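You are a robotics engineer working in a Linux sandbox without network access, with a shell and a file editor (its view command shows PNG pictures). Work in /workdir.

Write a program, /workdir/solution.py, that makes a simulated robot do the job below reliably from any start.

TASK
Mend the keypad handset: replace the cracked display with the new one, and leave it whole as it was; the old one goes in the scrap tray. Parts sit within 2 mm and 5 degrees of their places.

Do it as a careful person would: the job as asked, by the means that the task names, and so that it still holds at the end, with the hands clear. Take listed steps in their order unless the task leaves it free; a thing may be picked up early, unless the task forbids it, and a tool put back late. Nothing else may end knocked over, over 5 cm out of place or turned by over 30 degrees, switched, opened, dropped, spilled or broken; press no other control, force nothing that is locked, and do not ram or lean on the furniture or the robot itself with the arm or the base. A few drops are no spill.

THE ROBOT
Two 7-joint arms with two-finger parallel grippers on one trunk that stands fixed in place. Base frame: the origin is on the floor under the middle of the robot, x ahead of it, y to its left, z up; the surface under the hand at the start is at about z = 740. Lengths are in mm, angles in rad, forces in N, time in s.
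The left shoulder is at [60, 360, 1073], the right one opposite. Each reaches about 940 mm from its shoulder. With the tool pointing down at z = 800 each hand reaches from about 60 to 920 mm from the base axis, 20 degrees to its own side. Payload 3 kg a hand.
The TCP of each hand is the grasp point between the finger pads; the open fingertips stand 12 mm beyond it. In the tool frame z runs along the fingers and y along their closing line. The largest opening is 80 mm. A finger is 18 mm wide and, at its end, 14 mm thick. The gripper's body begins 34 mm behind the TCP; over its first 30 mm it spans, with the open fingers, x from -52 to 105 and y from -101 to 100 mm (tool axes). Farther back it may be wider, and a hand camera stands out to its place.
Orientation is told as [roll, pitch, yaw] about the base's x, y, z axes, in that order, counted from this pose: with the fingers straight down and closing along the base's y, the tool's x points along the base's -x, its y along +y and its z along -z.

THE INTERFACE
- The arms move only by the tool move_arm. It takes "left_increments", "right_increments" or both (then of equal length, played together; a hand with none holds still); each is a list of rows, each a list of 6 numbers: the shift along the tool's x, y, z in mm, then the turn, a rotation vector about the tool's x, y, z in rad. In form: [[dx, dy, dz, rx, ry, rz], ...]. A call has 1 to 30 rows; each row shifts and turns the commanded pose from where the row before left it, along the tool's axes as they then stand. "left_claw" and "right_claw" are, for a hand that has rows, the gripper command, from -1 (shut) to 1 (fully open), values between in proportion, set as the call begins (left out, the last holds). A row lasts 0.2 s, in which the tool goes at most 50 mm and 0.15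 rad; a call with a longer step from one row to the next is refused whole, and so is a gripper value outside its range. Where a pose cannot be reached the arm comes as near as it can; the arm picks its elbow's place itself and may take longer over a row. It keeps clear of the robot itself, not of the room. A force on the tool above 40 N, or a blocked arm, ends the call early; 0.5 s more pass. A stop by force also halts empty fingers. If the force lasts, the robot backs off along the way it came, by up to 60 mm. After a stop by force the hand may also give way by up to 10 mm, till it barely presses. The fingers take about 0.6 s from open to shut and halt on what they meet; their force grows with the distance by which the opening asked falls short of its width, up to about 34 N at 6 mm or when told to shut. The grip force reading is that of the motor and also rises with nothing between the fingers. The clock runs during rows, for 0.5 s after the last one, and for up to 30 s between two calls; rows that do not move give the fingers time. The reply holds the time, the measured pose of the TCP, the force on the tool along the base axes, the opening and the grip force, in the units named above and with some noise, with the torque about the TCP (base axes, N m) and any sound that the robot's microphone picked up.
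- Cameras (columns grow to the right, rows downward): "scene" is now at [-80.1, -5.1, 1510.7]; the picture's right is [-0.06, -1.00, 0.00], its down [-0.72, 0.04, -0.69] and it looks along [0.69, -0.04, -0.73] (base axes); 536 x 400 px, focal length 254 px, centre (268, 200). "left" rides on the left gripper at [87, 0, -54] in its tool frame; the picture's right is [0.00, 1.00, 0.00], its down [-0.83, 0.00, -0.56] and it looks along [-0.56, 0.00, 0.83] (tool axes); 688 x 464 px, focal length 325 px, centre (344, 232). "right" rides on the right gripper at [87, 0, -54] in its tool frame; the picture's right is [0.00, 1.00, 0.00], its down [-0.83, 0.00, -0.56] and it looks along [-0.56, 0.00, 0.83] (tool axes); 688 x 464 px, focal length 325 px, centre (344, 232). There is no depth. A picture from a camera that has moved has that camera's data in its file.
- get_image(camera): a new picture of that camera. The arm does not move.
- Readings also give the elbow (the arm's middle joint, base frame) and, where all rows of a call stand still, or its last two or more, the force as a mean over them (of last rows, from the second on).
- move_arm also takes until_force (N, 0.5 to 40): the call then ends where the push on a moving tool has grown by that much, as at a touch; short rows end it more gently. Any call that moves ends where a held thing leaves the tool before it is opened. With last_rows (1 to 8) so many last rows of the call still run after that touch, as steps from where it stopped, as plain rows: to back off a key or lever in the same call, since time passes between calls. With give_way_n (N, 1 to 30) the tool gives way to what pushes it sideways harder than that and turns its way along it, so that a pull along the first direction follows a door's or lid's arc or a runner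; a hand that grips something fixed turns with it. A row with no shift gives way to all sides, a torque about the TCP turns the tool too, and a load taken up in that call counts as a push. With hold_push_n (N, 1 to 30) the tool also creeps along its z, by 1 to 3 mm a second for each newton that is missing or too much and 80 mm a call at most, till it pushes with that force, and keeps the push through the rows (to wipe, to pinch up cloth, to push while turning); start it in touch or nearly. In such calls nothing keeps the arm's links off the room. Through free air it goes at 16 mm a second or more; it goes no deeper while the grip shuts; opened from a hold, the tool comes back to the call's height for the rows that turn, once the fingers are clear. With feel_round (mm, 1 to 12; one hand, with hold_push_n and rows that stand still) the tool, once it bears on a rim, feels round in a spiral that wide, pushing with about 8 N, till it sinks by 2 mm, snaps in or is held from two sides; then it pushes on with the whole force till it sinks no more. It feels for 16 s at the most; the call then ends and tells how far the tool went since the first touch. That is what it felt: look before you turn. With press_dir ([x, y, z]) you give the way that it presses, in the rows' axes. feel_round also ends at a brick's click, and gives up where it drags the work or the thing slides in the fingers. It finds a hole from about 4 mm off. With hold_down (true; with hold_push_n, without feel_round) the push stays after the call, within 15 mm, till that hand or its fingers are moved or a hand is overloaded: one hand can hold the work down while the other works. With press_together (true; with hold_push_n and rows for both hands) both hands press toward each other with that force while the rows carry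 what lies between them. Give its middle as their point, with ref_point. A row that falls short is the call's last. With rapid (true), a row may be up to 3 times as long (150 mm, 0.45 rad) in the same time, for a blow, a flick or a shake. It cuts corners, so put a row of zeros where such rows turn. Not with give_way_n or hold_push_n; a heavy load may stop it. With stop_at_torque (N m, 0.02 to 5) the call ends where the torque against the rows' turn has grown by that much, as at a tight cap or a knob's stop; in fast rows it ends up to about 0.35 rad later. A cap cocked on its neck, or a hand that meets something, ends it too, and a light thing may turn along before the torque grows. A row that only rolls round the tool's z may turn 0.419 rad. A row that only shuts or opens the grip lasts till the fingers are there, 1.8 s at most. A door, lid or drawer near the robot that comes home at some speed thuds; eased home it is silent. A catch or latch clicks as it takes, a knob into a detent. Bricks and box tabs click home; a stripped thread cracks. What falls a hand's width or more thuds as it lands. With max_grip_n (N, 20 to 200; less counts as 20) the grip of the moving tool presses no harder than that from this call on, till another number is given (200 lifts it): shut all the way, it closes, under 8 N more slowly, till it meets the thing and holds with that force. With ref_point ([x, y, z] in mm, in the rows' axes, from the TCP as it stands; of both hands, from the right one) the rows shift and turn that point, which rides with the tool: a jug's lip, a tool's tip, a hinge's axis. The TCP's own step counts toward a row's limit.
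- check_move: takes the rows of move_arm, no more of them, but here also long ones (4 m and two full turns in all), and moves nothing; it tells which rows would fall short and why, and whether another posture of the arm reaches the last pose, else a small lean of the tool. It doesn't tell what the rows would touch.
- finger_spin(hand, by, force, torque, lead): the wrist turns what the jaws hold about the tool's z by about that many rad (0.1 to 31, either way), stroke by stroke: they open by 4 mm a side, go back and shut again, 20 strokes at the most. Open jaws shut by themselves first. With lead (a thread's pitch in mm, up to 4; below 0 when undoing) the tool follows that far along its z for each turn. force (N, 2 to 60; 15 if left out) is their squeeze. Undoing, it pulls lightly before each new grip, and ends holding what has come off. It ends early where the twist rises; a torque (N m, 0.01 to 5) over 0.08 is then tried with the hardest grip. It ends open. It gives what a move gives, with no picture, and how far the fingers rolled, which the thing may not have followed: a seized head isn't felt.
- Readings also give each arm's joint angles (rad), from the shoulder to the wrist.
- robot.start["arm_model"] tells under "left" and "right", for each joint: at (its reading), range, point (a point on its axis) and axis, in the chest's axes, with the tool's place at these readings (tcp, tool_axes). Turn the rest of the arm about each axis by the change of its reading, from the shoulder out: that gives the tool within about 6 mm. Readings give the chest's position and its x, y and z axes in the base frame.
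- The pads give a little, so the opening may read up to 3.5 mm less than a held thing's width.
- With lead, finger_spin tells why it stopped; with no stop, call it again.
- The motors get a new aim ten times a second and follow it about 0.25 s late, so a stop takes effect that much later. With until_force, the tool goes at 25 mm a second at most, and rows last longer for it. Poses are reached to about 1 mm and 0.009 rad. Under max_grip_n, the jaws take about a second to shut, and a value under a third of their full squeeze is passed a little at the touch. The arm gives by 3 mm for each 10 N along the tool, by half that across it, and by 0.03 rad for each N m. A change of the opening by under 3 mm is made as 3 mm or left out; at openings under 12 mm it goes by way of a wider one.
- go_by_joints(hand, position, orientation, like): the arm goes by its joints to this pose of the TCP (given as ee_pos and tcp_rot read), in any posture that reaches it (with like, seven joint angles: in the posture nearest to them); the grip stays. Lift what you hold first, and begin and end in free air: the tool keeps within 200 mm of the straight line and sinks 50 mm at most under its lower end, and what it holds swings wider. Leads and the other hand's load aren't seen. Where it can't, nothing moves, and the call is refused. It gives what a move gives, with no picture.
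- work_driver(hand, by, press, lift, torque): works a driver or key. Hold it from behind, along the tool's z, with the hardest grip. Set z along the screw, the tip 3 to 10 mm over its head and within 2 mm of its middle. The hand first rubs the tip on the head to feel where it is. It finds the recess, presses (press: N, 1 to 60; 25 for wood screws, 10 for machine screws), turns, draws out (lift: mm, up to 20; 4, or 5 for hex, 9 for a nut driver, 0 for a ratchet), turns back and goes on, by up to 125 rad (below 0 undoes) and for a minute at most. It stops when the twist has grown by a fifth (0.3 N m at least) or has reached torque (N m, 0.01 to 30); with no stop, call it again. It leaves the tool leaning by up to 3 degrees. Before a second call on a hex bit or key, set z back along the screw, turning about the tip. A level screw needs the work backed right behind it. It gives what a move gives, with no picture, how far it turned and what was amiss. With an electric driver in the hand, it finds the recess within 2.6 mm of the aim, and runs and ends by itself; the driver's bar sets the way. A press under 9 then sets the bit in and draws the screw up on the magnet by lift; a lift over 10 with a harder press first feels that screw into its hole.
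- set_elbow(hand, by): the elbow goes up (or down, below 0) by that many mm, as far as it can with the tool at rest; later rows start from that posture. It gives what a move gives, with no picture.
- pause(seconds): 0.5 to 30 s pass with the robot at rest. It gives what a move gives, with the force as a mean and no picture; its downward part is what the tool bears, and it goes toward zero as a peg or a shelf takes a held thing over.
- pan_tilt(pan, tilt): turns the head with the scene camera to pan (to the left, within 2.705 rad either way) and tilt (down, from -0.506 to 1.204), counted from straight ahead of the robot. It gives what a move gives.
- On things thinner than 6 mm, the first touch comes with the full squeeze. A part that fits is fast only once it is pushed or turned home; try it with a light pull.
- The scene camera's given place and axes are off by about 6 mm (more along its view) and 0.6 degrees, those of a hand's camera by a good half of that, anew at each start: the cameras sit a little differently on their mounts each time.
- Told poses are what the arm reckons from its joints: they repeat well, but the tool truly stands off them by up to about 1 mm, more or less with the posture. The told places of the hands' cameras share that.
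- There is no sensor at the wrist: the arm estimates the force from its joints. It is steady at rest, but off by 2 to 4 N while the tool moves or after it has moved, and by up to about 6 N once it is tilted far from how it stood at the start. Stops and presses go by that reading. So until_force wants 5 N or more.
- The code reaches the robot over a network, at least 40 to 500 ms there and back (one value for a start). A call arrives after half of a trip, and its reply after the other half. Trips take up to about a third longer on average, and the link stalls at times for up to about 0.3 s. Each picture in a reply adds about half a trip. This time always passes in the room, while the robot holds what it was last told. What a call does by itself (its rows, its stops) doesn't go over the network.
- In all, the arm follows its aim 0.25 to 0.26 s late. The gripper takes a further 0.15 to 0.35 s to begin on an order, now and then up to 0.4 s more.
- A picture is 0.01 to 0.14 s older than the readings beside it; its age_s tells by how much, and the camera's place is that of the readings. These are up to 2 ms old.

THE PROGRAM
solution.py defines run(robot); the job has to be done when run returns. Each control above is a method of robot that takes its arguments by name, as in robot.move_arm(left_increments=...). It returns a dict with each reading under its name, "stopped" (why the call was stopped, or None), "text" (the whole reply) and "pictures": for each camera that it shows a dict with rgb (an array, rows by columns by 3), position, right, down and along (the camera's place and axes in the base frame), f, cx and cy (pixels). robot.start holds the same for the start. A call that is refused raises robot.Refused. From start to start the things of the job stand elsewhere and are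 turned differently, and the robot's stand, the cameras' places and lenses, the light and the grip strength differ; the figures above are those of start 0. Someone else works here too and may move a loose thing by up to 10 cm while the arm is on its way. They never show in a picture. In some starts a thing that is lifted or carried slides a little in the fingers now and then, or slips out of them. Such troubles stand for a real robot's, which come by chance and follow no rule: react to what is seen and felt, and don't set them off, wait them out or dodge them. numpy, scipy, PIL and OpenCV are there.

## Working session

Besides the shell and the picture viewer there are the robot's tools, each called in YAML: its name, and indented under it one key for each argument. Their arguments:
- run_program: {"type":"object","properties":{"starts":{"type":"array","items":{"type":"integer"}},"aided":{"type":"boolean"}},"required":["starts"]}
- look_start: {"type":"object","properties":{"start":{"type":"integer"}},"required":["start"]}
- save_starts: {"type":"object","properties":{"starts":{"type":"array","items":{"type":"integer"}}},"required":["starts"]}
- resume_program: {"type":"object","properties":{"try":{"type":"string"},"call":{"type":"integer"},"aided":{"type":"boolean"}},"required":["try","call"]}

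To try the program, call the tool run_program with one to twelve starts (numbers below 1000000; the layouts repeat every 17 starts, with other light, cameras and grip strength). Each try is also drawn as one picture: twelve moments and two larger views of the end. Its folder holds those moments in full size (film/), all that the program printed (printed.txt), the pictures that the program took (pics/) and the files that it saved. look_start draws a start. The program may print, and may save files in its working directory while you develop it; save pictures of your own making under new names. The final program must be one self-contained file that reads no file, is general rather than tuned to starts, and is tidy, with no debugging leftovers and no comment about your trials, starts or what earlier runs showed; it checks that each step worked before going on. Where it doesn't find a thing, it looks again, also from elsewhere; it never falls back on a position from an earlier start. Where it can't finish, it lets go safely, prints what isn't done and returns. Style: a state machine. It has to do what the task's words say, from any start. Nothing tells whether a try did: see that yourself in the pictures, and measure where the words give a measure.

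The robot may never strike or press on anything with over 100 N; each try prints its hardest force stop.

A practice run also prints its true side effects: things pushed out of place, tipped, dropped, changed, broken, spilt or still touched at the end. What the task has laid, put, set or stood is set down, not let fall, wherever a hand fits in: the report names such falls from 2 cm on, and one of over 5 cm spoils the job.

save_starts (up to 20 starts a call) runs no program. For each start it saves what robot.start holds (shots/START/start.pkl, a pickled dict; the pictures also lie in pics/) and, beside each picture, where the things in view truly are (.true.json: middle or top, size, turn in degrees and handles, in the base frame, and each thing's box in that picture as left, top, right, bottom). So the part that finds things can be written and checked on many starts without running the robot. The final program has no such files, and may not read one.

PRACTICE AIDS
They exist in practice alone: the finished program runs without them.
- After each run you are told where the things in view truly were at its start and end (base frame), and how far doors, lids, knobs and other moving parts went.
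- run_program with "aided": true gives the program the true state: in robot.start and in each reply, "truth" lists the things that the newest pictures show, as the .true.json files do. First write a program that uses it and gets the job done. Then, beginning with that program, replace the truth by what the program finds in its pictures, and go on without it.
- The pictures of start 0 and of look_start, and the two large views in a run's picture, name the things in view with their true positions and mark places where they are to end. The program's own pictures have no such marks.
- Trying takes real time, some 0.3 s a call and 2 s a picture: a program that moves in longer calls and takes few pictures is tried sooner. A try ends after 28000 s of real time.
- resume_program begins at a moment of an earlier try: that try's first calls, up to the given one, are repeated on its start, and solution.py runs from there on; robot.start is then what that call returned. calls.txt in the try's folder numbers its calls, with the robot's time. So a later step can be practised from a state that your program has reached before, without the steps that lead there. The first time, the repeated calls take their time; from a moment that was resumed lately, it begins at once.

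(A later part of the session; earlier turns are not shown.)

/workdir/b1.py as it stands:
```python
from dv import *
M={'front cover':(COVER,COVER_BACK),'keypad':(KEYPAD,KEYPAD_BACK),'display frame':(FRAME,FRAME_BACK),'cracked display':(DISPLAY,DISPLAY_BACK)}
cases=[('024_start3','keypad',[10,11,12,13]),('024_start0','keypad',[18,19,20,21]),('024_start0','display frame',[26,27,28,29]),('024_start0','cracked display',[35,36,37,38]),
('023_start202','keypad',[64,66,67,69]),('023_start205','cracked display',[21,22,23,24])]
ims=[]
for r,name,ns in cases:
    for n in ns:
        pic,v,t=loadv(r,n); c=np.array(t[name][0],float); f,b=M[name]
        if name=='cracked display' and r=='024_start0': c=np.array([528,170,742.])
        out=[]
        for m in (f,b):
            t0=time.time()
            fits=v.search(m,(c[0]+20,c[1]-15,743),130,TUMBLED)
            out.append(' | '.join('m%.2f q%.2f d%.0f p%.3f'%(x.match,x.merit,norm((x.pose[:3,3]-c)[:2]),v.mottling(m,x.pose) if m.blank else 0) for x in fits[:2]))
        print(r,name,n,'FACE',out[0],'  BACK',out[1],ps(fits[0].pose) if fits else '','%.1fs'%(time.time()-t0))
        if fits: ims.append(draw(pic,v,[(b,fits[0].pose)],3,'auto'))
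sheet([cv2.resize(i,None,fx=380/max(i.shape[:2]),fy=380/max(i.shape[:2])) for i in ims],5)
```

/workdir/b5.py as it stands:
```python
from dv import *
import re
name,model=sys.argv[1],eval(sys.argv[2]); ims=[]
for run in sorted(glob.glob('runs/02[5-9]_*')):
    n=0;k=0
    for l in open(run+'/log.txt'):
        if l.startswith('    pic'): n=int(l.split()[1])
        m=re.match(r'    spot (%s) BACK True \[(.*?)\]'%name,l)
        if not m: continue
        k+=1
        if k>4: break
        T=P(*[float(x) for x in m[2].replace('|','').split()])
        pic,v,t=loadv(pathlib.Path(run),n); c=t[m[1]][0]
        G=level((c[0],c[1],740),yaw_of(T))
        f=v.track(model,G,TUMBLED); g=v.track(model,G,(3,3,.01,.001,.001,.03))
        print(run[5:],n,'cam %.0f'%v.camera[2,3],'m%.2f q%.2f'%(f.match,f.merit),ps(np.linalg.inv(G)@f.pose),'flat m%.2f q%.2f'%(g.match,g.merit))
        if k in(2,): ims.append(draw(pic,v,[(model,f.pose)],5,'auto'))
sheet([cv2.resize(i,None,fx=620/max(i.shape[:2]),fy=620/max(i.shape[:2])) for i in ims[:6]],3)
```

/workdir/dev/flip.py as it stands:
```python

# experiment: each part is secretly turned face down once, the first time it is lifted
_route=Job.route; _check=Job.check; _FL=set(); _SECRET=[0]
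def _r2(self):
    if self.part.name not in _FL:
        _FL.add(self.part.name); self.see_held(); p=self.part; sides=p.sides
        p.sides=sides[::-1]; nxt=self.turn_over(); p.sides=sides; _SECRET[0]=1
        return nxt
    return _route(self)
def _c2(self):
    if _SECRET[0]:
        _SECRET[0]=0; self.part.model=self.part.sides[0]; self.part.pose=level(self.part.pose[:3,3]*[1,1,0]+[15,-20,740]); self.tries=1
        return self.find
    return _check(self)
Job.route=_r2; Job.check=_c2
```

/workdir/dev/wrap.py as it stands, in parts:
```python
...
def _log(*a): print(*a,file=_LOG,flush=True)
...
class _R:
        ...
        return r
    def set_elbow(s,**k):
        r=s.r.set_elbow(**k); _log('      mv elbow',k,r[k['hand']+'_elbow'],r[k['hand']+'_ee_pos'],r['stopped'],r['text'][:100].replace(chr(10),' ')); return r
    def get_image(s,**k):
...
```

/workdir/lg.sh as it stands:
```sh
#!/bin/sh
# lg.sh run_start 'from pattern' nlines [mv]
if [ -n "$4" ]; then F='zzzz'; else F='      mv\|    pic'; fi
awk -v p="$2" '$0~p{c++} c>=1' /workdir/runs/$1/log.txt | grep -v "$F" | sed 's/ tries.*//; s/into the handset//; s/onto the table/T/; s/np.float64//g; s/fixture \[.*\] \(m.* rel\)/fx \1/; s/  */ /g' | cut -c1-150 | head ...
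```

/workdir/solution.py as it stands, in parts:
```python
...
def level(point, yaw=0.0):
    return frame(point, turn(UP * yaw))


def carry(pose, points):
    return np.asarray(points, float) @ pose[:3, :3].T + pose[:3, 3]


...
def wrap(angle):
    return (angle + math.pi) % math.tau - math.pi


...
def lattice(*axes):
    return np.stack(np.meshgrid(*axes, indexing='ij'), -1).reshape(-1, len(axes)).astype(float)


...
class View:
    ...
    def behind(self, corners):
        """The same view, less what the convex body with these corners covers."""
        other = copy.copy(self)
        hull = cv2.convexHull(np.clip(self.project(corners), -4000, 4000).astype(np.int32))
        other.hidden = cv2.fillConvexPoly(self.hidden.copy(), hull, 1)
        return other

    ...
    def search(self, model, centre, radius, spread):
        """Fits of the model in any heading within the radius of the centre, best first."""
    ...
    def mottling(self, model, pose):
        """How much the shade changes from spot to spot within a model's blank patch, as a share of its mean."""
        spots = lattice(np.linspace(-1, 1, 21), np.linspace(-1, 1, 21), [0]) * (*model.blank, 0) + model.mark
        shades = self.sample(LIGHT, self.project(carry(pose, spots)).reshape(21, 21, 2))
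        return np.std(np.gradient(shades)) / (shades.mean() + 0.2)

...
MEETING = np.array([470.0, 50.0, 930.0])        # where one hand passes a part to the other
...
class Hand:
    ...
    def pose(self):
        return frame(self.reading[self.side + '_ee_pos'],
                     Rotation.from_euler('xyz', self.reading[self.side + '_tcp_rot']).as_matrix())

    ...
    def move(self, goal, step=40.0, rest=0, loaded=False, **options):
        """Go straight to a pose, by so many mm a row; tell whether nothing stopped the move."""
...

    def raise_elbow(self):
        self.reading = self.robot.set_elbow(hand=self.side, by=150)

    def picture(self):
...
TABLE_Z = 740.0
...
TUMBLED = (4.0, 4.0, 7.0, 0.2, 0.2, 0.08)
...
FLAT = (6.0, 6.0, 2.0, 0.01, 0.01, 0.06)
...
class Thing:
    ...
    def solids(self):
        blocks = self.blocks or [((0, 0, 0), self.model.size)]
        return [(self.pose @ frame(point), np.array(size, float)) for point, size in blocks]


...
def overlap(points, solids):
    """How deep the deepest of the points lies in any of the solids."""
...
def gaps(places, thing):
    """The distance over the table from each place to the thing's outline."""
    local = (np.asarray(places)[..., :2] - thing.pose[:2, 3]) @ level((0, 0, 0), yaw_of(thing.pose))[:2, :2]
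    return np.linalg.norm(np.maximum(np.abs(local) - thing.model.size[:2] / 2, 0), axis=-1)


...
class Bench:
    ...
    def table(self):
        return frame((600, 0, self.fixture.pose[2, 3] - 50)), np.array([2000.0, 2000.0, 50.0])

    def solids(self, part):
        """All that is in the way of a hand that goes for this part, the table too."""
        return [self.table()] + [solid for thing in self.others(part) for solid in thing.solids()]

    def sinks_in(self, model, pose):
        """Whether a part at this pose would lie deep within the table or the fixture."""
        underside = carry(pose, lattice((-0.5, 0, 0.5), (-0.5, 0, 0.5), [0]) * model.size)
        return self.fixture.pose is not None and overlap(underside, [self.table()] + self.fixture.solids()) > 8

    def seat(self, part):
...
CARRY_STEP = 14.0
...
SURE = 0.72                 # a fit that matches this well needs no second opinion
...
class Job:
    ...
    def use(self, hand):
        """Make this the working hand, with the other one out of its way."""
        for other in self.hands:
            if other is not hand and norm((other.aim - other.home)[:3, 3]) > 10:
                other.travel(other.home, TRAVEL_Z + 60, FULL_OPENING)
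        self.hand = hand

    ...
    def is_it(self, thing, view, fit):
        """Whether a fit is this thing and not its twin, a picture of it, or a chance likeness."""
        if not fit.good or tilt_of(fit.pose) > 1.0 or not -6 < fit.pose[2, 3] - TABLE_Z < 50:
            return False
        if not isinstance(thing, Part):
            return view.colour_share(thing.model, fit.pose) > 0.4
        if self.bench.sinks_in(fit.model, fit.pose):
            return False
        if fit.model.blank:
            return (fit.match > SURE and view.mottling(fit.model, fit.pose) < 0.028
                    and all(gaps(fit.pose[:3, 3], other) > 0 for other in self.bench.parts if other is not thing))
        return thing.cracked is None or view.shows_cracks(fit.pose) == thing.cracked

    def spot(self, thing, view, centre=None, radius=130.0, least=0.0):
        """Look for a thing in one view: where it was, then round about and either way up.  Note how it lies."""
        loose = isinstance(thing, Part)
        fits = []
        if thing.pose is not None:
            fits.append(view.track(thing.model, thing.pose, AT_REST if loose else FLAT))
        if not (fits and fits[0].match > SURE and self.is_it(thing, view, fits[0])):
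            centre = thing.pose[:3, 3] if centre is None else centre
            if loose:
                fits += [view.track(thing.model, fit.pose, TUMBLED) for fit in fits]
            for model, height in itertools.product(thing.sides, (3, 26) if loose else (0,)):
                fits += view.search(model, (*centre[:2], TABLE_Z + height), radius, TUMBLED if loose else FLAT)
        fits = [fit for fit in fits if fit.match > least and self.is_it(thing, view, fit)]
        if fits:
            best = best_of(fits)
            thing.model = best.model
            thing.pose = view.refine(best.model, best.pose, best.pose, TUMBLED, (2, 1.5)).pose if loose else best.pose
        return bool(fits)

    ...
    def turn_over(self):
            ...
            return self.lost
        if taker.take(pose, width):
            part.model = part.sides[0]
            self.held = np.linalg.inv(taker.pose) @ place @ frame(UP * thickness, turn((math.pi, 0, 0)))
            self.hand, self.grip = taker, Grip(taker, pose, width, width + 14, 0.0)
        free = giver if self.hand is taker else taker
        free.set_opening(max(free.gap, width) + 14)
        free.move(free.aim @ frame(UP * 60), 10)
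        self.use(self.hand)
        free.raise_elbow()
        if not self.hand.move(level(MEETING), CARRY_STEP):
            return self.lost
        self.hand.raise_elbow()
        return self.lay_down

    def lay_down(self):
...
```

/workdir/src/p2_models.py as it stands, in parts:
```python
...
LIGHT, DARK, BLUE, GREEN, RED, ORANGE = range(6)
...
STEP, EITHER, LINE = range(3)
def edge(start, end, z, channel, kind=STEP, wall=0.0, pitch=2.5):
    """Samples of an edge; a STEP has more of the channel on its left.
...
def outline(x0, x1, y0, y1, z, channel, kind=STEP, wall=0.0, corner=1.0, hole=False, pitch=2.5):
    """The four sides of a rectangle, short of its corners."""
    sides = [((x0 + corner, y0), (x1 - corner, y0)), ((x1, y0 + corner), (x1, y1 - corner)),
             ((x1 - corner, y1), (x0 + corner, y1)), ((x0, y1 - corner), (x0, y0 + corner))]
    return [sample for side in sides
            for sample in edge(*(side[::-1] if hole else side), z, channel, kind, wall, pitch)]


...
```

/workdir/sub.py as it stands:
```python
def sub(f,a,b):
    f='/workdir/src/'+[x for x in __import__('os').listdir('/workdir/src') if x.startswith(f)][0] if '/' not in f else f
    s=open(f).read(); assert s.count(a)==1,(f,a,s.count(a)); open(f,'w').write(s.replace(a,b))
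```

View /workdir/pics/m.png

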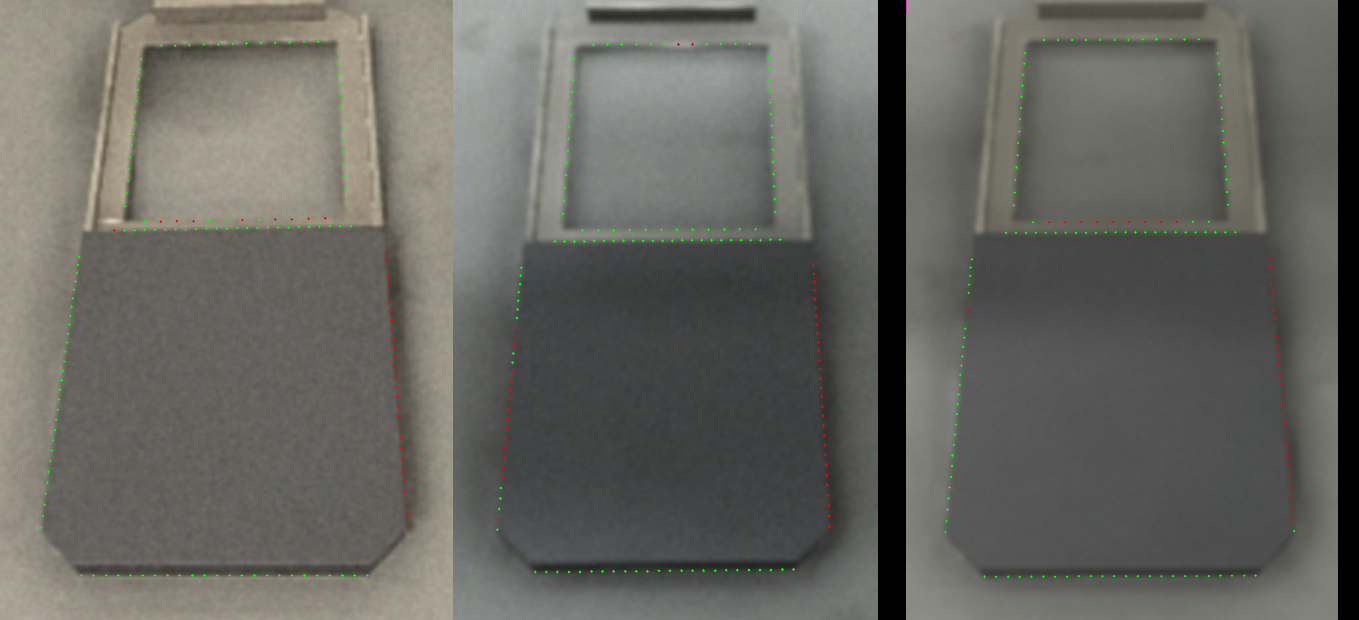

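```bash
cd /workdir; python - <<'E'
from sub import sub
sub('p2', """outline(-52, -1, -22, 22, 5, DARK, wall=3.5, corner=4, pitch=1.5)
""", """outline(-52, 52, -22, 22, 5, LIGHT, EITHER, corner=5)
    + edge((-1, -20), (-1, 20), 5, DARK, pitch=0.8) + edge((-52, 17), (-52, -17), 5, DARK, wall=3.5, pitch=0.8)
""")
E
python b5.py 'display frame' FRAME_BACK; python b1.py | cut -c1-170 | grep frame; python b5.py 'keypad' KEYPAD_BACK; python b5.py 'front cover' COVER_BACK;  python b5.py 'new display|cracked display' DISPLAY_BACK
```

```text
025_start1 13 cam 934 m0.97 q0.89 [   0.74    0.63    1.83 |   0.53  -0.35   -0.90] flat m0.87 q0.63
025_start1 14 cam 852 m0.95 q0.86 [   0.42    0.46    1.48 |  -0.34  -0.30   -1.22] flat m0.59 q0.49
025_start1 18 cam 850 m0.94 q0.83 [   1.37    0.61    1.26 |  -0.14  -0.40   -0.87] flat m0.62 q0.52
025_start1 19 cam 849 m0.93 q0.82 [   1.34    0.65    1.41 |  -0.18  -0.34   -1.14] flat m0.60 q0.49
025_start5 16 cam 1012 m0.77 q0.70 [   2.56    1.17    0.15 |   0.75  -2.46    0.32] flat m0.77 q0.59
025_start5 17 cam 870 m0.86 q0.79 [   1.14   -0.14    0.68 |   0.24  -0.80   -0.97] flat m0.84 q0.61
025_start5 18 cam 847 m0.85 q0.79 [   1.09   -0.00    0.59 |   0.28  -0.59   -0.95] flat m0.80 q0.57
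025_start5 22 cam 846 m0.87 q0.80 [   0.55   -0.47    0.98 |   0.13  -0.53   -1.00] flat m0.63 q0.52
025_start7 12 cam 933 m0.78 q0.73 [  -1.10   -0.08    0.76 |   0.41  -0.14    0.32] flat m0.84 q0.70
025_start7 13 cam 855 m0.86 q0.82 [  -0.86    0.04    0.11 |   0.02   0.04   -0.71] flat m0.86 q0.82
025_start7 17 cam 843 m0.85 q0.79 [  -0.57   -0.26    0.45 |  -0.26   0.03   -0.39] flat m0.84 q0.71
025_start7 42 cam 926 m0.87 q0.82 [   0.02    0.13   -1.07 |  -0.03  -0.24   -0.53] flat m0.86 q0.78
024_start0 display frame 26 FACE    BACK m0.91 q0.75 d0 p0.015 | m0.91 q0.75 d0 p0.015 [ 497.74   63.18  740.90 |  -0.11   0.28    0.03] 0.7s
024_start0 display frame 27 FACE    BACK   0.7s
024_start0 display frame 28 FACE    BACK m0.96 q0.87 d0 p0.009 | m0.56 q0.54 d55 p0.009 [ 497.98   63.26  741.15 |  -0.35   0.33   -0.22] 0.9s
024_start0 display frame 29 FACE    BACK m0.57 q0.48 d37 p0.014 [ 470.63   38.37  746.49 |  12.50 -26.56  -95.08] 0.6s
025_start1 9 cam 935 m1.00 q0.97 [  -0.93    0.24   -1.51 |   0.41   0.90   -0.04] flat m1.00 q0.89
025_start2 8 cam 934 m0.97 q0.88 [  14.98    4.39   13.29 |  -2.19  -6.93    0.33] flat m0.71 q0.62
025_start2 10 cam 931 m0.96 q0.80 [  -0.05   -2.01   -3.73 | -11.61 -10.75    4.44] flat m0.53 q0.50
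025_start2 11 cam 842 m0.99 q0.93 [  -0.55    1.20   -0.23 |  -0.45   0.09   -0.03] flat m0.99 q0.83
025_start2 12 cam 836 m0.88 q0.83 [   0.25    0.75   -0.68 |   0.27  -0.18   -0.03] flat m0.86 q0.68
025_start5 9 cam 933 m0.98 q0.93 [   1.18    0.08   -2.32 |  -0.53  -0.89    0.00] flat m0.98 q0.80
025_start5 92 cam 930 m0.93 q0.89 [   0.94   -0.26   -1.77 |   0.07  -0.84    0.01] flat m0.93 q0.82
025_start5 93 cam 836 m0.77 q0.71 [   0.12    0.65   -0.92 |  -0.54  -0.90    0.02] flat m0.66 q0.55
025_start5 96 cam 840 m0.76 q0.69 [   0.64   -0.39   -0.65 |  -0.49  -0.59   -0.02] flat m0.72 q0.59
025_start0 9 cam 937 m0.99 q0.91 [   0.07   -0.25    0.71 |   0.38  -0.04   -0.04] flat m0.98 q0.87
025_start1 5 cam 934 m0.97 q0.85 [   0.08   -0.07    0.84 |   0.60   0.30    0.05] flat m0.95 q0.80
025_start2 5 cam 933 m0.98 q0.92 [   0.02   -0.42   -0.00 |   0.48   0.07    0.02] flat m0.97 q0.91
025_start2 11 cam 842 m0.72 q0.45 [  -1.43    1.75   -0.56 |  -0.24  -0.03    0.03] flat m0.63 q0.40
025_start5 5 cam 932 m0.94 q0.81 [   0.82    0.19    0.68 |   0.90  -0.14   -0.01] flat m0.94 q0.76
025_start5 118 cam 933 m0.94 q0.82 [   0.86    0.53    1.30 |   0.18  -0.26    0.02] flat m0.92 q0.69
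025_start5 119 cam 839 m0.91 q0.58 [   1.37    0.25   -0.97 |   0.53  -0.64   -0.06] flat m0.76 q0.48
025_start5 120 cam 837 m0.95 q0.75 [   1.87    0.33   -0.48 |   0.66  -0.59    0.02] flat m0.89 q0.62
025_start9 5 cam 937 m0.99 q0.90 [   0.66   -0.11    0.82 |   0.12   0.01    0.00] flat m0.99 q0.87
025_start5 52 cam 933 m1.00 q0.98 [   1.35   -1.04   -1.49 |  -0.43  -0.71   -0.02] flat m1.00 q0.93
025_start5 53 cam 836 m0.93 q0.84 [   0.76   -0.51   -0.88 |  -0.03   0.57   -0.04] flat m0.84 q0.71
025_start5 56 cam 840 m1.00 q0.93 [  -0.16   -0.00   -1.18 |  -0.15  -0.82   -0.00] flat m0.84 q0.74
025_start5 57 cam 836 m0.96 q0.92 [  -0.18    0.08   -0.89 |  -0.03  -0.87   -0.01] flat m0.88 q0.74
025_start9 28 cam 937 m1.00 q0.98 [   1.57   -0.22   -1.47 |   0.07  -0.68    0.05] flat m1.00 q0.93
025_start9 29 cam 841 m1.00 q0.96 [   1.40   -0.17   -1.33 |   0.12  -0.86   -0.04] flat m0.73 q0.73
025_start9 32 cam 840 m0.98 q0.93 [   1.60    0.04   -1.10 |  -0.24  -1.03   -0.01] flat m0.80 q0.70
025_start9 33 cam 842 m1.00 q0.95 [   1.64   -0.18   -1.23 |   0.12  -1.00    0.05] flat m0.79 q0.72
```

```bash
cd /workdir; python - <<'E'
import pickle,glob
r=pickle.load(open(sorted(glob.glob('shots/*/start.pkl'))[0],'rb')); print(list(r))
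for f in sorted(glob.glob('shots/*/start.pkl'))[:17:3]:
    r=pickle.load(open(f,'rb')); print([r[k] for k in r if 'joint' in k])
from sub import sub
sub('p4', """    def raise_elbow(self):
        self.reading = self.robot.set_elbow(hand=self.side, by=150)
""", """    def unwind(self):
        \"\"\"Bring the arm back to a posture like its first one, with the hand at home.\"\"\"
        self.reading = self.robot.go_by_joints(hand=self.side, position=self.home[:3, 3].tolist(), orientation=[0, 0, 0],
                                               like=self.robot.start[self.side + '_joint angles'])
        self.aim = self.pose
""")
sub('p6', """        self.use(self.hand)
        free.raise_elbow()
        if not self.hand.move(level(MEETING), CARRY_STEP):
            return self.lost
        self.hand.raise_elbow()
        return self.lay_down
""", """        self.use(self.hand)
        free.unwind()
        return self.lay_down if self.hand.move(level(MEETING), CARRY_STEP) else self.lost
""")
sub('p6', """        if fit.model.blank:
            return (fit.match > SURE and view.mottling(fit.model, fit.pose) < 0.028
                    and all(gaps(fit.pose[:3, 3], other) > 0 for other in self.bench.parts if other is not thing))
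""", """        if fit.model.blank:
            return fit.match > SURE and view.mottling(fit.model, fit.pose) < 0.028
""")
sub('p6', """        if self.bench.sinks_in(fit.model, fit.pose):
""", """        if not self.bench.admits(fit.model, fit.pose):
""")
sub('p6', """                fits += view.search(model, (*centre[:2], TABLE_Z + height), radius, TUMBLED if loose else FLAT)
""", """                among = self.bench.without_others(view, thing) if model.blank else view
                fits += among.search(model, (*centre[:2], TABLE_Z + height), radius, TUMBLED if loose else FLAT)
""")
sub('p5', """    def sinks_in(self, model, pose):
        \"\"\"Whether a part at this pose would lie deep within the table or the fixture.\"\"\"
        underside = carry(pose, lattice((-0.5, 0, 0.5), (-0.5, 0, 0.5), [0]) * model.size)
        return self.fixture.pose is not None and overlap(underside, [self.table()] + self.fixture.solids()) > 8
""", """    def admits(self, model, pose):
        \"\"\"Whether a part can lie at this pose: not within table or fixture, nor as far back as the leaflet.\"\"\"
        if self.fixture.pose is None:
            return True
        underside = carry(pose, lattice((-0.5, 0, 0.5), (-0.5, 0, 0.5), [0]) * model.size)
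        return (overlap(underside, [self.table()] + self.fixture.solids()) < 8
                and pose[0, 3] < self.fixture.pose[0, 3] + 135)

    def without_others(self, view, part):
        \"\"\"The view with the handset and all other parts left out.\"\"\"
        view = view.behind(carry(self.fixture.pose, lattice((-64, 64), (-31, 31), (9, 29))))
        for other in self.parts:
            if other is not part:
                view = view.behind(carry(other.pose, other.model.corners * 1.1))
        return view
""")
sub('/workdir/dev/wrap.py', """    def set_elbow(s,**k):
        r=s.r.set_elbow(**k); _log('      mv elbow',k,""", """    def go_by_joints(s,**k):
        r=s.r.go_by_joints(**k); _log('      mv elbow',k['hand'],""")
E
grep -h leaflet runs/02*/printed.txt | head -2; python - <<'E'
import json,glob
o=set()
for f in glob.glob('/workdir/shots/*/pics/*scene.true.json'):
    t=json.load(open(f)); t=t if isinstance(t,list) else t.get('things',t)
    d={x['name']:x for x in t if 'centre' in x}
    if 'leaflet' in d and 'phone body' in d: o.add((d['leaflet']['centre'][0]-d['phone body']['centre'][0],d['leaflet']['centre'][1]-d['phone body']['centre'][1],d['leaflet']['yaw'],str(d['leaflet'].get('size'))))
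print(sorted(o))
E
cat src/p*.py dev/wrap.py dev/flip.py > solution.py; python -m py_compile solution.py
```

```text
['stopped', 'text', 'time', 'left_ee_pos', 'left_tcp_rot', 'left_contact_force', 'left_wrist_torque', 'left_finger_gap', 'left_gripper_force', 'left_joint angles', 'left_elbow', 'right_ee_pos', 'right_tcp_rot', 'right_contact_force', 'right_wrist_torque', 'right_finger_gap', 'right_gripper_force', 'right_joint angles', 'right_elbow', 'chest position', 'chest axes', 'head pan, tilt', 'pictures', 'arm_model']
[[0.272, -0.003, 0.086, 2.185, 0.0, 0.958, 0.36], [0.082, -0.012, 0.07, 2.225, 0.002, 0.929, 0.152]]
[[0.199, 0.017, 0.08, 2.196, -0.002, 0.927, 0.281], [0.01, -0.394, 0.084, 2.475, 0.035, 1.059, 0.072]]
[[0.265, -0.045, 0.105, 2.155, 0.002, 1.033, 0.367], [0.002, -0.154, 0.061, 2.196, 0.01, 1.098, 0.058]]
[[0.115, -0.047, 0.127, 2.084, 0.007, 1.105, 0.237], [0.075, -0.051, 0.031, 2.239, 0.002, 0.951, 0.103]]
[[0.241, -0.227, 0.113, 2.276, 0.03, 1.091, 0.337], [0.237, -0.199, 0.117, 2.361, 0.03, 0.977, 0.337]]
[[0.33, 0.257, 0.089, 1.801, -0.024, 1.086, 0.428], [0.147, -0.328, 0.108, 2.583, 0.045, 0.885, 0.222]]
[(222.0, 41.0, -86.0, '[420.0, 193.0, 265.0]'), (241.0, -85.0, -106.0, '[420.0, 193.0, 265.0]'), (248.0, -32.0, -86.0, '[420.0, 193.0, 265.0]'), (249.0, 52.0, -71.0, '[420.0, 193.0, 265.0]')]
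```

```bash
cd /workdir; sed -i 's/self.fixture.pose\[0, 3\] + 135)/self.fixture.pose[0, 3] + 125)/' src/p5_bench.py; cat src/p*.py dev/wrap.py dev/flip.py > solution.py; python -m py_compile solution.py
```

```text
(no output)
```

run_program:
  starts: [0,1,2,5,7,9]
  aided: true

```text
start 0: the program ran to its end; ended at 261 s after 137 calls; force stops 1, the hardest at 50 N; side effects: none; picture: runs/026_start0/film.png
truly, at the start (base frame, mm): new display middle [522.0, -187.0, 756.0], turned -56.0 degrees; keypad middle [638.0, -85.0, 776.0], turned -90.0 degrees; phone body middle [664.0, -85.0, 767.0], turned -90.0 degrees; display frame middle [664.0, -85.0, 772.0], turned -90.0 degrees; front cover middle [664.0, -85.0, 773.0], turned -90.0 degrees; cracked display middle [688.0, -85.0, 771.0], turned -90.0 degrees; scrap tray top [649.0, 185.0, 744.0], turned -90.0 degrees; red parts board middle [522.0, -187.0, 747.0], turned -56.0 degrees; scrap tray middle [649.0, 185.0, 753.0], turned -90.0 degrees; leaflet middle [912.0, -117.0, 873.0], turned -86.0 degrees
truly, at the end (base frame, mm): new display middle [522.0, -187.0, 756.0], turned -56.0 degrees; keypad middle [552.0, -86.0, 742.0], turned 38.0 degrees; phone body middle [664.0, -85.0, 767.0], turned -90.0 degrees; display frame middle [664.0, -85.0, 772.0], turned -90.0 degrees; front cover middle [468.0, -40.0, 744.0], turned 90.0 degrees; cracked display middle [688.0, -85.0, 771.0], turned -90.0 degrees; scrap tray top [649.0, 185.0, 744.0], turned -90.0 degrees; red parts board middle [522.0, -187.0, 747.0], turned -56.0 degrees
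Stopped because the keypad is nowhere to be seen. Not done: keypad onto the table; display frame onto the table; cracked display into the scrap tray; new display into the handset; display frame into the handset; keypad into the handset; front cover into the handset.

start 1: the program ran to its end; ended at 784 s after 423 calls; force stops 0; side effects: none; picture: runs/026_start1/film.png
truly, at the start (base frame, mm): new display middle [583.0, -180.0, 756.0], turned -105.0 degrees; keypad middle [588.0, -35.0, 776.0], turned -90.0 degrees; phone body middle [614.0, -35.0, 767.0], turned -90.0 degrees; display frame middle [614.0, -35.0, 772.0], turned -90.0 degrees; front cover middle [614.0, -35.0, 773.0], turned -90.0 degrees; cracked display middle [638.0, -35.0, 771.0], turned -90.0 degrees; scrap tray top [599.0, 235.0, 744.0], turned -90.0 degrees; scrap tray middle [599.0, 235.0, 753.0], turned -90.0 degrees; red parts board middle [583.0, -180.0, 747.0], turned -105.0 degrees; leaflet middle [855.0, -120.0, 873.0], turned -106.0 degrees
truly, at the end (base frame, mm): new display middle [638.0, -35.0, 771.0], turned -90.0 degrees; keypad middle [588.0, -35.0, 776.0], turned -91.0 degrees; phone body middle [614.0, -35.0, 767.0], turned -90.0 degrees; display frame middle [614.0, -35.0, 772.0], turned -90.0 degrees; front cover middle [614.0, -35.0, 773.0], turned -90.0 degrees; cracked display middle [601.0, 233.0, 746.0], turned -90.0 degrees; scrap tray top [599.0, 235.0, 744.0], turned -90.0 degrees; scrap tray middle [599.0, 235.0, 753.0], turned -90.0 degrees; red parts board middle [583.0, -180.0, 747.0], turned -105.0 degrees
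The cracked display slipped out of the fingers.
The new display slipped out of the fingers.
The new display slipped out of the fingers.
The new display is in, the handset is shut, and the cracked display lies in the scrap tray.

start 2: the program ran to its end; ended at 1322 s after 727 calls; force stops 0; side effects: pressed on wallx+ with the arm or base; picture: runs/026_start2/film.png
truly, at the start (base frame, mm): new display middle [728.0, -208.0, 756.0], turned -110.0 degrees; keypad middle [688.0, -35.0, 776.0], turned -90.0 degrees; phone body middle [714.0, -35.0, 767.0], turned -90.0 degrees; display frame middle [714.0, -35.0, 772.0], turned -90.0 degrees; front cover middle [714.0, -35.0, 773.0], turned -90.0 degrees; cracked display middle [738.0, -35.0, 771.0], turned -90.0 degrees; scrap tray top [699.0, 235.0, 744.0], turned -90.0 degrees; red parts board middle [728.0, -208.0, 747.0], turned -110.0 degrees; scrap tray middle [699.0, 235.0, 753.0], turned -90.0 degrees
truly, at the end (base frame, mm): new display middle [738.0, -35.0, 771.0], turned -90.0 degrees; keypad middle [688.0, -35.0, 776.0], turned -91.0 degrees; phone body middle [714.0, -35.0, 767.0], turned -90.0 degrees; display frame middle [714.0, -35.0, 772.0], turned -91.0 degrees; front cover middle [714.0, -35.0, 773.0], turned -91.0 degrees; cracked display middle [701.0, 235.0, 746.0], turned -90.0 degrees; scrap tray top [699.0, 235.0, 744.0], turned -90.0 degrees
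The display frame slipped out of the fingers.
The new display slipped out of the fingers.
The new display slipped out of the fingers.
The new display is in, the handset is shut, and the cracked display lies in the scrap tray.

start 5: the program ran to its end; ended at 1143 s after 678 calls; force stops 0; side effects: none; picture: runs/026_start5/film.png
truly, at the start (base frame, mm): new display middle [641.0, -189.0, 756.0], turned -88.0 degrees; keypad middle [688.0, 15.0, 776.0], turned -90.0 degrees; phone body middle [714.0, 15.0, 767.0], turned -90.0 degrees; display frame middle [714.0, 15.0, 772.0], turned -90.0 degrees; front cover middle [714.0, 15.0, 773.0], turned -90.0 degrees; cracked display middle [738.0, 15.0, 771.0], turned -90.0 degrees; scrap tray top [699.0, 285.0, 744.0], turned -90.0 degrees; red parts board middle [641.0, -189.0, 747.0], turned -88.0 degrees; scrap tray middle [699.0, 285.0, 753.0], turned -90.0 degrees
truly, at the end (base frame, mm): new display middle [730.0, 30.0, 772.0], turned -89.0 degrees; keypad middle [551.0, 119.0, 742.0], turned 106.0 degrees; phone body middle [714.0, 15.0, 767.0], turned -90.0 degrees; display frame middle [503.0, -89.0, 743.0], turned 90.0 degrees; front cover middle [518.0, 15.0, 744.0], turned 90.0 degrees; cracked display middle [703.0, 284.0, 746.0], turned -89.0 degrees; scrap tray top [699.0, 285.0, 744.0], turned -90.0 degrees
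Stopped because the new display would not go into the handset. Not done: new display into the handset; display frame into the handset; keypad into the handset; front cover into the handset.

start 7: the program ran to its end; ended at 1346 s after 745 calls; force stops 0; side effects: none; picture: runs/026_start7/film.png
truly, at the start (base frame, mm): new display middle [574.0, 1.0, 756.0], turned -69.0 degrees; keypad middle [688.0, 65.0, 776.0], turned -90.0 degrees; phone body middle [714.0, 65.0, 767.0], turned -90.0 degrees; display frame middle [714.0, 65.0, 772.0], turned -90.0 degrees; front cover middle [714.0, 65.0, 773.0], turned -90.0 degrees; cracked display middle [738.0, 65.0, 771.0], turned -90.0 degrees; scrap tray top [699.0, 335.0, 744.0], turned -90.0 degrees; red parts board middle [574.0, 1.0, 747.0], turned -69.0 degrees; scrap tray middle [699.0, 335.0, 753.0], turned -90.0 degrees
truly, at the end (base frame, mm): new display middle [738.0, 65.0, 771.0], turned -90.0 degrees; keypad middle [503.0, 110.0, 742.0], turned 90.0 degrees; phone body middle [714.0, 65.0, 767.0], turned -90.0 degrees; display frame middle [714.0, 65.0, 772.0], turned -89.0 degrees; front cover middle [739.0, -87.0, 744.0], turned 91.0 degrees; cracked display middle [700.0, 334.0, 746.0], turned -105.0 degrees; scrap tray top [701.0, 335.0, 744.0], turned -90.0 degrees
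The display frame slipped out of the fingers.
The keypad slipped out of the fingers.
The keypad slipped out of the fingers.
Stopped because the keypad would not go into the handset. Not done: keypad into the handset; front cover into the handset.

start 9: the program ran to its end; ended at 1266 s after 763 calls; force stops 0; side effects: none; picture: runs/026_start9/film.png
truly, at the start (base frame, mm): new display middle [671.0, -251.0, 756.0], turned -69.0 degrees; keypad middle [688.0, -35.0, 776.0], turned -90.0 degrees; phone body middle [714.0, -35.0, 767.0], turned -90.0 degrees; display frame middle [714.0, -35.0, 772.0], turned -90.0 degrees; front cover middle [714.0, -35.0, 773.0], turned -90.0 degrees; cracked display middle [738.0, -35.0, 771.0], turned -90.0 degrees; scrap tray top [699.0, 235.0, 744.0], turned -90.0 degrees; scrap tray middle [699.0, 235.0, 753.0], turned -90.0 degrees; red parts board middle [671.0, -251.0, 747.0], turned -69.0 degrees
truly, at the end (base frame, mm): new display middle [738.0, -35.0, 771.0], turned -90.0 degrees; keypad middle [549.0, 70.0, 742.0], turned -90.0 degrees; phone body middle [714.0, -35.0, 767.0], turned -90.0 degrees; display frame middle [529.0, -99.0, 743.0], turned -90.0 degrees; front cover middle [516.0, -24.0, 744.0], turned 90.0 degrees; cracked display middle [702.0, 235.0, 746.0], turned -90.0 degrees; scrap tray top [699.0, 235.0, 744.0], turned -90.0 degrees
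Stopped because the display frame would not go into the handset. Not done: display frame into the handset; keypad into the handset; front cover into the handset.
```

```bash
cd /workdir; python st.py 026 | cut -c1-900; grep -h "mv elbow" runs/026_start[25]/log.txt | cut -c1-110 | head -12; ./lg.sh 026_start5 "STATE turn_over new" 44
```

```text
026_start0 t 260.6  | cov:cGOTf | key:fcGOTf???c?f????????????? GIVEUP
026_start1 t 783.5  | cov:cGOTf | key:fcGOTf | frm:fcGOTf | old:fcGO!LOSTfcGSf | new:fcGOT!LOSTfcG!LOSTfcGlvf | frm:fcGOTcGlvP | key:fcGlv | cov:fcGOTcGlvP DONE
026_start2 t 1321.6  | cov:cGOTf | key:fcGOTf | frm:fcGOT!LOSTf?cGTf | old:fcGOTfcGS | new:fcGOTfcGO!LOSTfcGOTcGOTcGOTcGOTcGOTcGOTcGOT!LOSTfcDfcDfcGOTcGOTcGlv | frm:fcGlvP | key:fcGlv | cov:fcGOTcGlvP DONE
026_start5 t 1142.8  | cov:cGOTf | key:fcGOTf | frm:fcGfcGOTfcGT | old:fcGOTfcGS | new:fcGOTfcGOTcGOTc??GfcGfcDfcGlvlvlvcGfcGfcGfcGfcGfcGfcGfc GIVEUP
026_start7 t 1345.5  | cov:cGOTf | key:fcGOTf | frm:fcGOTf | old:fcGOTfcGS | new:fcGOTfcGlv | frm:fcGOT!LOSTfcGlvP | key:fcGOTcGOT!LOSTfcGO!LOSTfcGOTcGOTcGOTcGOTcGOTcGOTcGOTcGOTcGOTcGOTcGOTc GIVEUP
026_start9 t 1266.2  | cov:cGOTf | key:fcGOTf | frm:fcGOTf | old:fcGOTfcGS | new:fcGOTfcGOTcGOTcGlvlvlvcGlv | frm:fcGOTcGfcGfcDfcGfcGfcDfcGfcGfcDfcGfcGfcGfcGfc GIVEUP
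      mv elbow right [-67.1, -536.9, 1316.1] [376.3, -336.7, 1080.7] stopped (right hand): the arm was blocked
      mv elbow right [-106.8, -355.9, 1354.2] [369.9, -360.3, 1093.1] None time: 122.4 left_ee_pos: [469.1, 62
      mv elbow right [-106.9, -358.0, 1354.0] [369.9, -359.8, 1093.1] None time: 190.9 left_ee_pos: [470.7, 63
      mv elbow right [-106.8, -355.1, 1354.1] [370.6, -359.9, 1092.7] None time: 296.9 left_ee_pos: [468.5, 62
      mv elbow right [-107.1, -356.1, 1354.0] [370.6, -359.8, 1093.2] None time: 410.0 left_ee_pos: [470.4, 57
      mv elbow right [-107.0, -355.9, 1354.1] [370.3, -360.0, 1092.7] None time: 517.4 left_ee_pos: [471.7, 63
      mv elbow right [-107.0, -353.0, 1353.0] [369.9, -360.1, 1093.2] None time: 572.2 left_ee_pos: [469.4, 62
      mv elbow right [-107.0, -355.9, 1354.0] [370.2, -360.6, 1093.1] None time: 625.5 left_ee_pos: [470.0, 63
      mv elbow right [-107.9, -356.1, 1353.1] [370.0, -360.7, 1093.2] None time: 681.0 left_ee_pos: [470.2, 63
      mv elbow right [-107.0, -355.0, 1353.9] [369.7, -360.1, 1093.3] None time: 734.8 left_ee_pos: [470.5, 63
      mv elbow right [-107.9, -353.8, 1353.1] [369.6, -359.9, 1093.0] None time: 789.1 left_ee_pos: [469.8, 64
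      mv elbow right [-107.9, -353.9, 1352.9] [369.9, -359.7, 1092.5] None time: 844.8 left_ee_pos: [469.6, 63
STATE turn_over new display 
STATE lay_down new display 
 TRUTH new display [533.0, -211.0, 774.0] 195.0 179
 held True [1.38 0.32 -12.10 | -0.5 -0.7 90.6] m0.97 s0.68 n1
STATE find new display 
 TRUTH new display [534.0, -210.0, 742.0] 195.0 180
 spot new display BACK True [535.24 -210.06 738.36 | 0.5 0.6 -164.9] m1.00 s1.00 n26 
STATE judge new display 
STATE choose_grip new display 
 grip ('left', '[535.07 -209.97 752.96 | -0.5 -0.6 15.1]', (38.0), (50.0), (8.3), 661)
 spot new display BACK True [534.33 -209.58 738.93 | -0.2 -0.5 -164.6] m0.93 s1.00 n1 
 grip ('left', '[534.46 -209.58 752.73 | 0.2 0.5 15.4]', (38.0), (50.0), (6.3), 664)
STATE grasp new display 
STATE route new display 
 TRUTH new display [534.0, -209.0, 751.0] 195.0 180
 held True [-0.64 0.44 -13.30 | -0.8 1.0 -179.0] m0.72 s0.71 n1
STATE turn_over new display 
STATE lay_down new display 
 TRUTH new display [534.0, -211.0, 776.0] 255.0 179
 held True [-0.64 0.44 -13.30 | -0.8 1.0 -179.0] m0.29 s0.75 n2
STATE check new display 
 spot new display BACK True [534.83 -210.14 738.82 | 0.0 1.1 105.8] m0.99 s1.00 n1 
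STATE judge new display 
STATE choose_grip new display 
 grip ('right', '[534.76 -209.90 752.62 | 0.0 1.1 105.8]', (38.0), (50.0), (4.5), 425)
 spot new display BACK True [531.49 -209.32 738.59 | 0.2 -0.3 106.1] m1.00 s1.00 n1 
 grip ('right', '[531.56 -209.37 752.39 | 0.2 -0.3 106.1]', (38.0), (50.0), (3.9), 423)
STATE grasp new display 
STATE route new display 
 TRUTH new display [531.0, -210.0, 751.0] 106.0 180
 held True [-1.16 -0.12 -13.06 | -0.1 -0.6 0.1] m0.88 s0.72 n1
STATE turn_over new display 
STATE lay_down new display 
 TRUTH new display [501.0, -97.0, 833.0] 225.0 1
 held True [1.08 -3.82 -11.44 | -0.3 -0.9 89.6] m0.60 s0.67 n2
 spot display frame BACK True [504.19 -87.95 741.01 | -1.7 2.2 -1.6] m0.82 s1.00 n1 
STATE check new display 
 TRUTH new display [503.0, -95.0, 748.0] 220.0 7
 spot new display True [504.23 -95.10 746.15 | -5.1 -5.9 -139.8] m0.98 s1.00 n26 
STATE judge new display 
STATE choose_grip new display 
 grip ('left', '[501.43 -98.98 759.64 | -5.1 -5.9 -139.8]', (38.0), (50.0), (3.5), 578)
 spot new display True [505.20 -96.58 745.29 | -4.9 -6.1 -139.8] m0.84 s1.00 n1 
 spot display frame BACK False [504.19 -87.95 741.01 | -1.7 2.2 -1.6] m0.68 s0.64 n26 
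```

```bash
cd /workdir; awk '/STATE turn_over new/{c++} c>=2' runs/026_start5/log.txt | sed 's/np.float64//g; s/  */ /g' | cut -c1-170 | head -14; echo; awk '/STATE turn_over new/{c++} c>=3' runs/026_start5/log.txt | sed 's/np.float64//g; s/  */ /g' | cut -c1-170 | head -24; echo;  awk '/STATE turn_over keypad into/{c++} c>=5' runs/026_start7/log.txt | sed 's/np.float64//g; s/  */ /g' | cut -c1-170 | head -14;  awk '/STATE turn_over new/{c++} c>=4' runs/026_start2/log.txt | sed 's/np.float64//g; s/  */ /g' | cut -c1-170 | head -14
```

```text
STATE turn_over new display into the handset tries 2 mis 0 cpu 33
 mv l 13 t 518.4 [534.3, -209.5, 928.9] [ 0. 0.6 15.2] F [0.8, 0.9, -1.1] gap 37.0 el 141 
 mv l 24 t 524.0 [471.9, 63.0, 929.7] [-91. -1. -1.] F [-2.4, -3.9, 0.4] gap 37.0 el 364 
 mv r 17 {'right_claw': 0.5} t 527.3 [413.9, -213.9, 1023.6] [ 23.7 -35.5 23.8] F [-0.1, -0.2, 2.6] gap 59.9 el -477 stopped in row 9 (right hand): the arm was blocked (f
 mv r 28 t 529.3 [416.8, -202.9, 1017.9] [ 25.1 -38.2 24.9] F [0.9, 0.2, 3.1] gap 59.9 el -480 stopped in row 3 (right hand): the arm was blocked; the commanded pose is n
 mv r 30 {'until_force': 10.0} t 530.9 [419.9, -190.7, 1013.0] [ 25.8 -41. 26.2] F [0.7, -0.4, 1.9] gap 59.9 el -494 stopped in row 5 (right hand): the arm was blocked (f
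 mv r 5 {'right_claw': 0.85} t 533.0 [420.0, -190.6, 1013.0] [ 25.8 -41. 26.2] F [0.9, -0.7, 1.8] gap 74.0 el -494 
 mv r 7 t 534.1 [416.8, -193.4, 1016.5] [ 25.8 -40.9 26.2] F [-0.1, 0.1, 2.2] gap 74.0 el -494 stopped in row 3 (right hand): the arm was blocked; the commanded pose is n
 mv r 10 {'right_claw': 1.0} t 536.8 [369.9, -361.1, 1093.2] [-0.1 0.1 -0.1] F [0.7, 0.5, 1.1] gap 79.9 el -329 
 mv elbow right [-107.1, -356.1, 1354.0] [370.0, -359.6, 1093.4] None time: 537.8 left_ee_pos: [471.1, 61.4, 930.3] left_tcp_rot: [-1.59, -0.018, -0.017] left_contact_for
 mv l 21 t 542.7 [469.4, 48.5, 930.1] [-0.3 -0.3 0. ] F [-0.3, 0.4, -0.4] gap 37.0 el 302 
STATE lay_down new display into the handset tries 2 mis 0 cpu 33
 mv l 24 t 548.2 [533.8, -210.0, 786.9] [-0.7 1.3 74.6] F [-0.2, -1.2, 0.6] gap 37.0 el 107 
 pic 38 left

STATE turn_over new display into the handset tries 3 mis 0 cpu 34
 mv r 13 t 602.8 [531.3, -208.9, 929.8] [ 1.000e-01 -2.000e-01 1.059e+02] F [0.5, 0.0, 1.1] gap 37.0 el -331 
 mv r 30 t 609.8 [470.7, 36.6, 930.8] [89.9 0.4 0.8] F [1.3, -1.6, 4.5] gap 37.0 el -307 
 mv r 2 t 610.8 [470.8, 36.4, 930.8] [89.9 0.3 0.8] F [1.2, -1.3, 4.8] gap 37.0 el -307 
 mv l 17 {'left_claw': 0.5} t 614.9 [470.0, 116.2, 929.5] [-53.3 -89.9 -36.8] F [-0.7, -2.3, 1.0] gap 59.7 el 656 
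 mv l 6 t 616.8 [469.7, 71.2, 929.7] [-50.8 -89.8 -39.3] F [-1.6, -2.0, 1.3] gap 59.7 el 632 
 mv l 6 {'until_force': 10.0} t 618.6 [470.3, 57.3, 929.5] [-50.2 -89.8 -39.8] F [-2.0, -0.3, 1.4] gap 59.7 el 624 
 mv l 5 {'left_claw': 0.18} t 620.7 [469.9, 57.2, 929.5] [-52.1 -89.7 -38. ] F [-3.9, -0.3, 1.1] gap 47.2 el 624 
 mv l 5 {'left_claw': 0.07} t 622.8 [469.7, 57.2, 929.4] [-58.5 -89.7 -31.8] F [-4.6, -0.6, 1.0] gap 45.1 el 624 
 mv l 5 {'left_claw': -1.0} t 624.4 [469.8, 57.1, 929.5] [-58.4 -89.8 -31.9] F [-4.8, -0.6, 1.3] gap 44.8 el 624 
 mv r 5 {'right_claw': 0.5} t 626.5 [471.0, 36.9, 930.7] [89.9 0.3 0.6] F [1.9, -2.0, 3.5] gap 59.9 el -307 
 mv r 6 t 628.4 [471.3, -23.2, 930.6] [89.9 0.3 0.6] F [2.4, -0.6, 3.1] gap 59.9 el -327 
 mv r 15 {'right_claw': 1.0} t 632.0 [371.1, -360.3, 1093.7] [0.2 0. 0.1] F [0.6, 0.9, -1.0] gap 79.9 el -276 
 mv elbow right [-106.1, -355.1, 1353.9] [370.3, -360.4, 1092.6] None time: 633.5 left_ee_pos: [469.9, 57.3, 929.4] left_tcp_rot: [-1.014, -1.567, -0.562] left_contact_fo
 mv l 28 t 639.7 [470.2, 50.8, 929.9] [ 0.1 0.2 -0.4] F [0.1, 0.8, -0.6] gap 44.8 el 341 
STATE lay_down new display into the handset tries 3 mis 0 cpu 34
 mv l 23 t 643.1 [499.5, -96.6, 842.9] [ -0.1 -0.1 -44.7] F [0.2, -0.8, 0.6] gap 44.8 el 369 
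 pic 42 left
 TRUTH new display [501.0, -97.0, 833.0] 225.0 1
 held True [1.08 -3.82 -11.44 | -0.3 -0.9 89.6] m0.60 s0.67 n2
 spot display frame BACK True [504.19 -87.95 741.01 | -1.7 2.2 -1.6] m0.82 s1.00 n1 
 mv l 30 {'until_force': 10.0} t 645.0 [499.7, -97.0, 840.4] [ -0.1 -0.1 -45.7] F [-0.5, -0.5, 0.6] gap 44.8 el 369 
 mv l 3 {'until_force': 10.0} t 645.9 [500.4, -96.9, 839.3] [ -0.1 0. -45.8] F [-0.4, -0.6, 1.0] gap 44.8 el 368 
 mv l 12 {'until_force': 5.0} t 649.0 [500.8, -96.8, 827.1] [ -0.1 -0.1 -45.7] F [1.0, -0.1, 0.1] gap 44.8 el 367 

STATE turn_over keypad into the handset tries 5 mis 0 cpu 53
 mv l 13 t 831.2 [503.6, 110.4, 929.0] [-0.1 -0.5 0.3] F [-0.1, -0.5, -1.6] gap 40.5 el 315 
 mv l 23 t 836.4 [469.8, 64.0, 930.4] [-90.3 0.5 0.3] F [1.2, 1.3, -0.2] gap 40.5 el 359 
 mv r 17 {'right_claw': 0.5} t 839.0 [400.5, -258.1, 1044.3] [ 17.7 -23.4 17.7] F [0.1, 2.4, -0.3] gap 59.6 el -422 stopped in row 7 (right hand): the arm was blocked (fo
 mv r 30 t 840.2 [404.7, -244.5, 1039.3] [ 19.2 -26.5 19.2] F [-0.3, 0.2, -0.3] gap 59.6 el -433 stopped in row 3 (right hand): the arm was blocked (forearm on something 
 mv r 30 {'until_force': 10.0} t 841.1 [405.8, -244.9, 1040.3] [ 19.3 -26.8 19.3] F [-0.9, 1.4, -0.5] gap 59.6 el -435 stopped in row 2 (right hand): the arm was blocked 
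 mv r 5 {'right_claw': 0.84} t 843.0 [405.7, -244.8, 1040.0] [ 19.2 -26.8 19.2] F [-1.1, 1.3, -0.5] gap 73.5 el -435 
 mv r 6 t 843.9 [404.5, -244.9, 1041.0] [ 19.2 -26.7 19.3] F [0.3, 1.7, -0.9] gap 73.5 el -433 stopped in row 2 (right hand): the arm was blocked (forearm on something ou
 mv r 8 {'right_claw': 1.0} t 846.1 [370.2, -361.1, 1093.4] [-0.1 -0.1 -0.2] F [0.0, 2.5, -1.5] gap 79.6 el -342 
 mv elbow right [-106.9, -356.0, 1353.3] [370.1, -360.0, 1093.4] None time: 847.0 left_ee_pos: [469.9, 63.9, 930.4] left_tcp_rot: [-1.576, 0.009, 0.005] left_contact_forc
 mv l 21 t 851.8 [470.1, 50.5, 930.3] [-0.3 -0.1 0.1] F [1.1, 0.1, -0.1] gap 40.5 el 302 
STATE lay_down keypad into the handset tries 5 mis 0 cpu 53
 mv l 14 t 855.2 [503.2, 109.4, 786.5] [-0.3 0.1 0.6] F [0.5, -0.4, -0.1] gap 40.5 el 290 
 pic 68 left
STATE turn_over new display into the handset tries 4 mis 0 cpu 42
 mv l 13 t 555.8 [444.5, -156.0, 929.9] [0.1 0.1 0. ] F [-1.9, -2.3, 0.1] gap 37.0 el 250 
 mv l 23 t 560.9 [469.4, 62.9, 931.1] [-90.1 -0.5 -0.5] F [-2.3, 0.4, -1.2] gap 37.0 el 627 
 mv r 17 {'right_claw': 0.5} t 563.6 [424.2, -181.6, 1007.4] [ 27.1 -44.6 27.9] F [0.5, -1.0, -0.9] gap 59.7 el -550 stopped in row 11 (right hand): the arm was blocked (
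 mv r 24 t 564.4 [425.0, -180.5, 1007.5] [ 27. -44.7 28.1] F [0.9, -0.7, -0.6] gap 59.7 el -551 stopped in row 2 (right hand): the arm was blocked (forearm on something o
 mv r 30 {'until_force': 10.0} t 565.8 [425.4, -181.1, 1005.8] [ 26.7 -44.6 28.2] F [0.7, -0.3, -0.8] gap 59.7 el -551 stopped in row 2 (right hand): the arm was blocked 
 mv r 5 {'right_claw': 0.84} t 567.8 [425.4, -181.2, 1005.7] [ 26.6 -44.6 28.3] F [0.9, -0.2, -0.8] gap 73.9 el -550 
 mv r 7 t 568.6 [425.2, -182.1, 1006.6] [ 26.7 -44.6 28.2] F [0.9, -0.1, -0.9] gap 73.9 el -550 stopped in row 2 (right hand): the arm was blocked; the commanded pose is 
 mv r 11 {'right_claw': 1.0} t 571.4 [369.8, -360.3, 1093.3] [-0.2 0. 0. ] F [0.5, -0.6, 0.3] gap 79.9 el -347 
 mv elbow right [-107.0, -353.0, 1353.0] [369.9, -360.1, 1093.2] None time: 572.2 left_ee_pos: [469.4, 62.5, 931.5] left_tcp_rot: [-1.572, -0.009, -0.009] left_contact_fo
 mv l 21 t 577.0 [469.7, 50.0, 930.9] [0.3 0. 0.3] F [-1.0, -0.6, 0.9] gap 37.0 el 335 
STATE lay_down new display into the handset tries 4 mis 0 cpu 42
 mv l 21 t 581.9 [443.4, -155.2, 785.3] [-0.3 0.6 -0.5] F [-0.5, -0.2, 1.8] gap 37.0 el 219 
 pic 42 left
```

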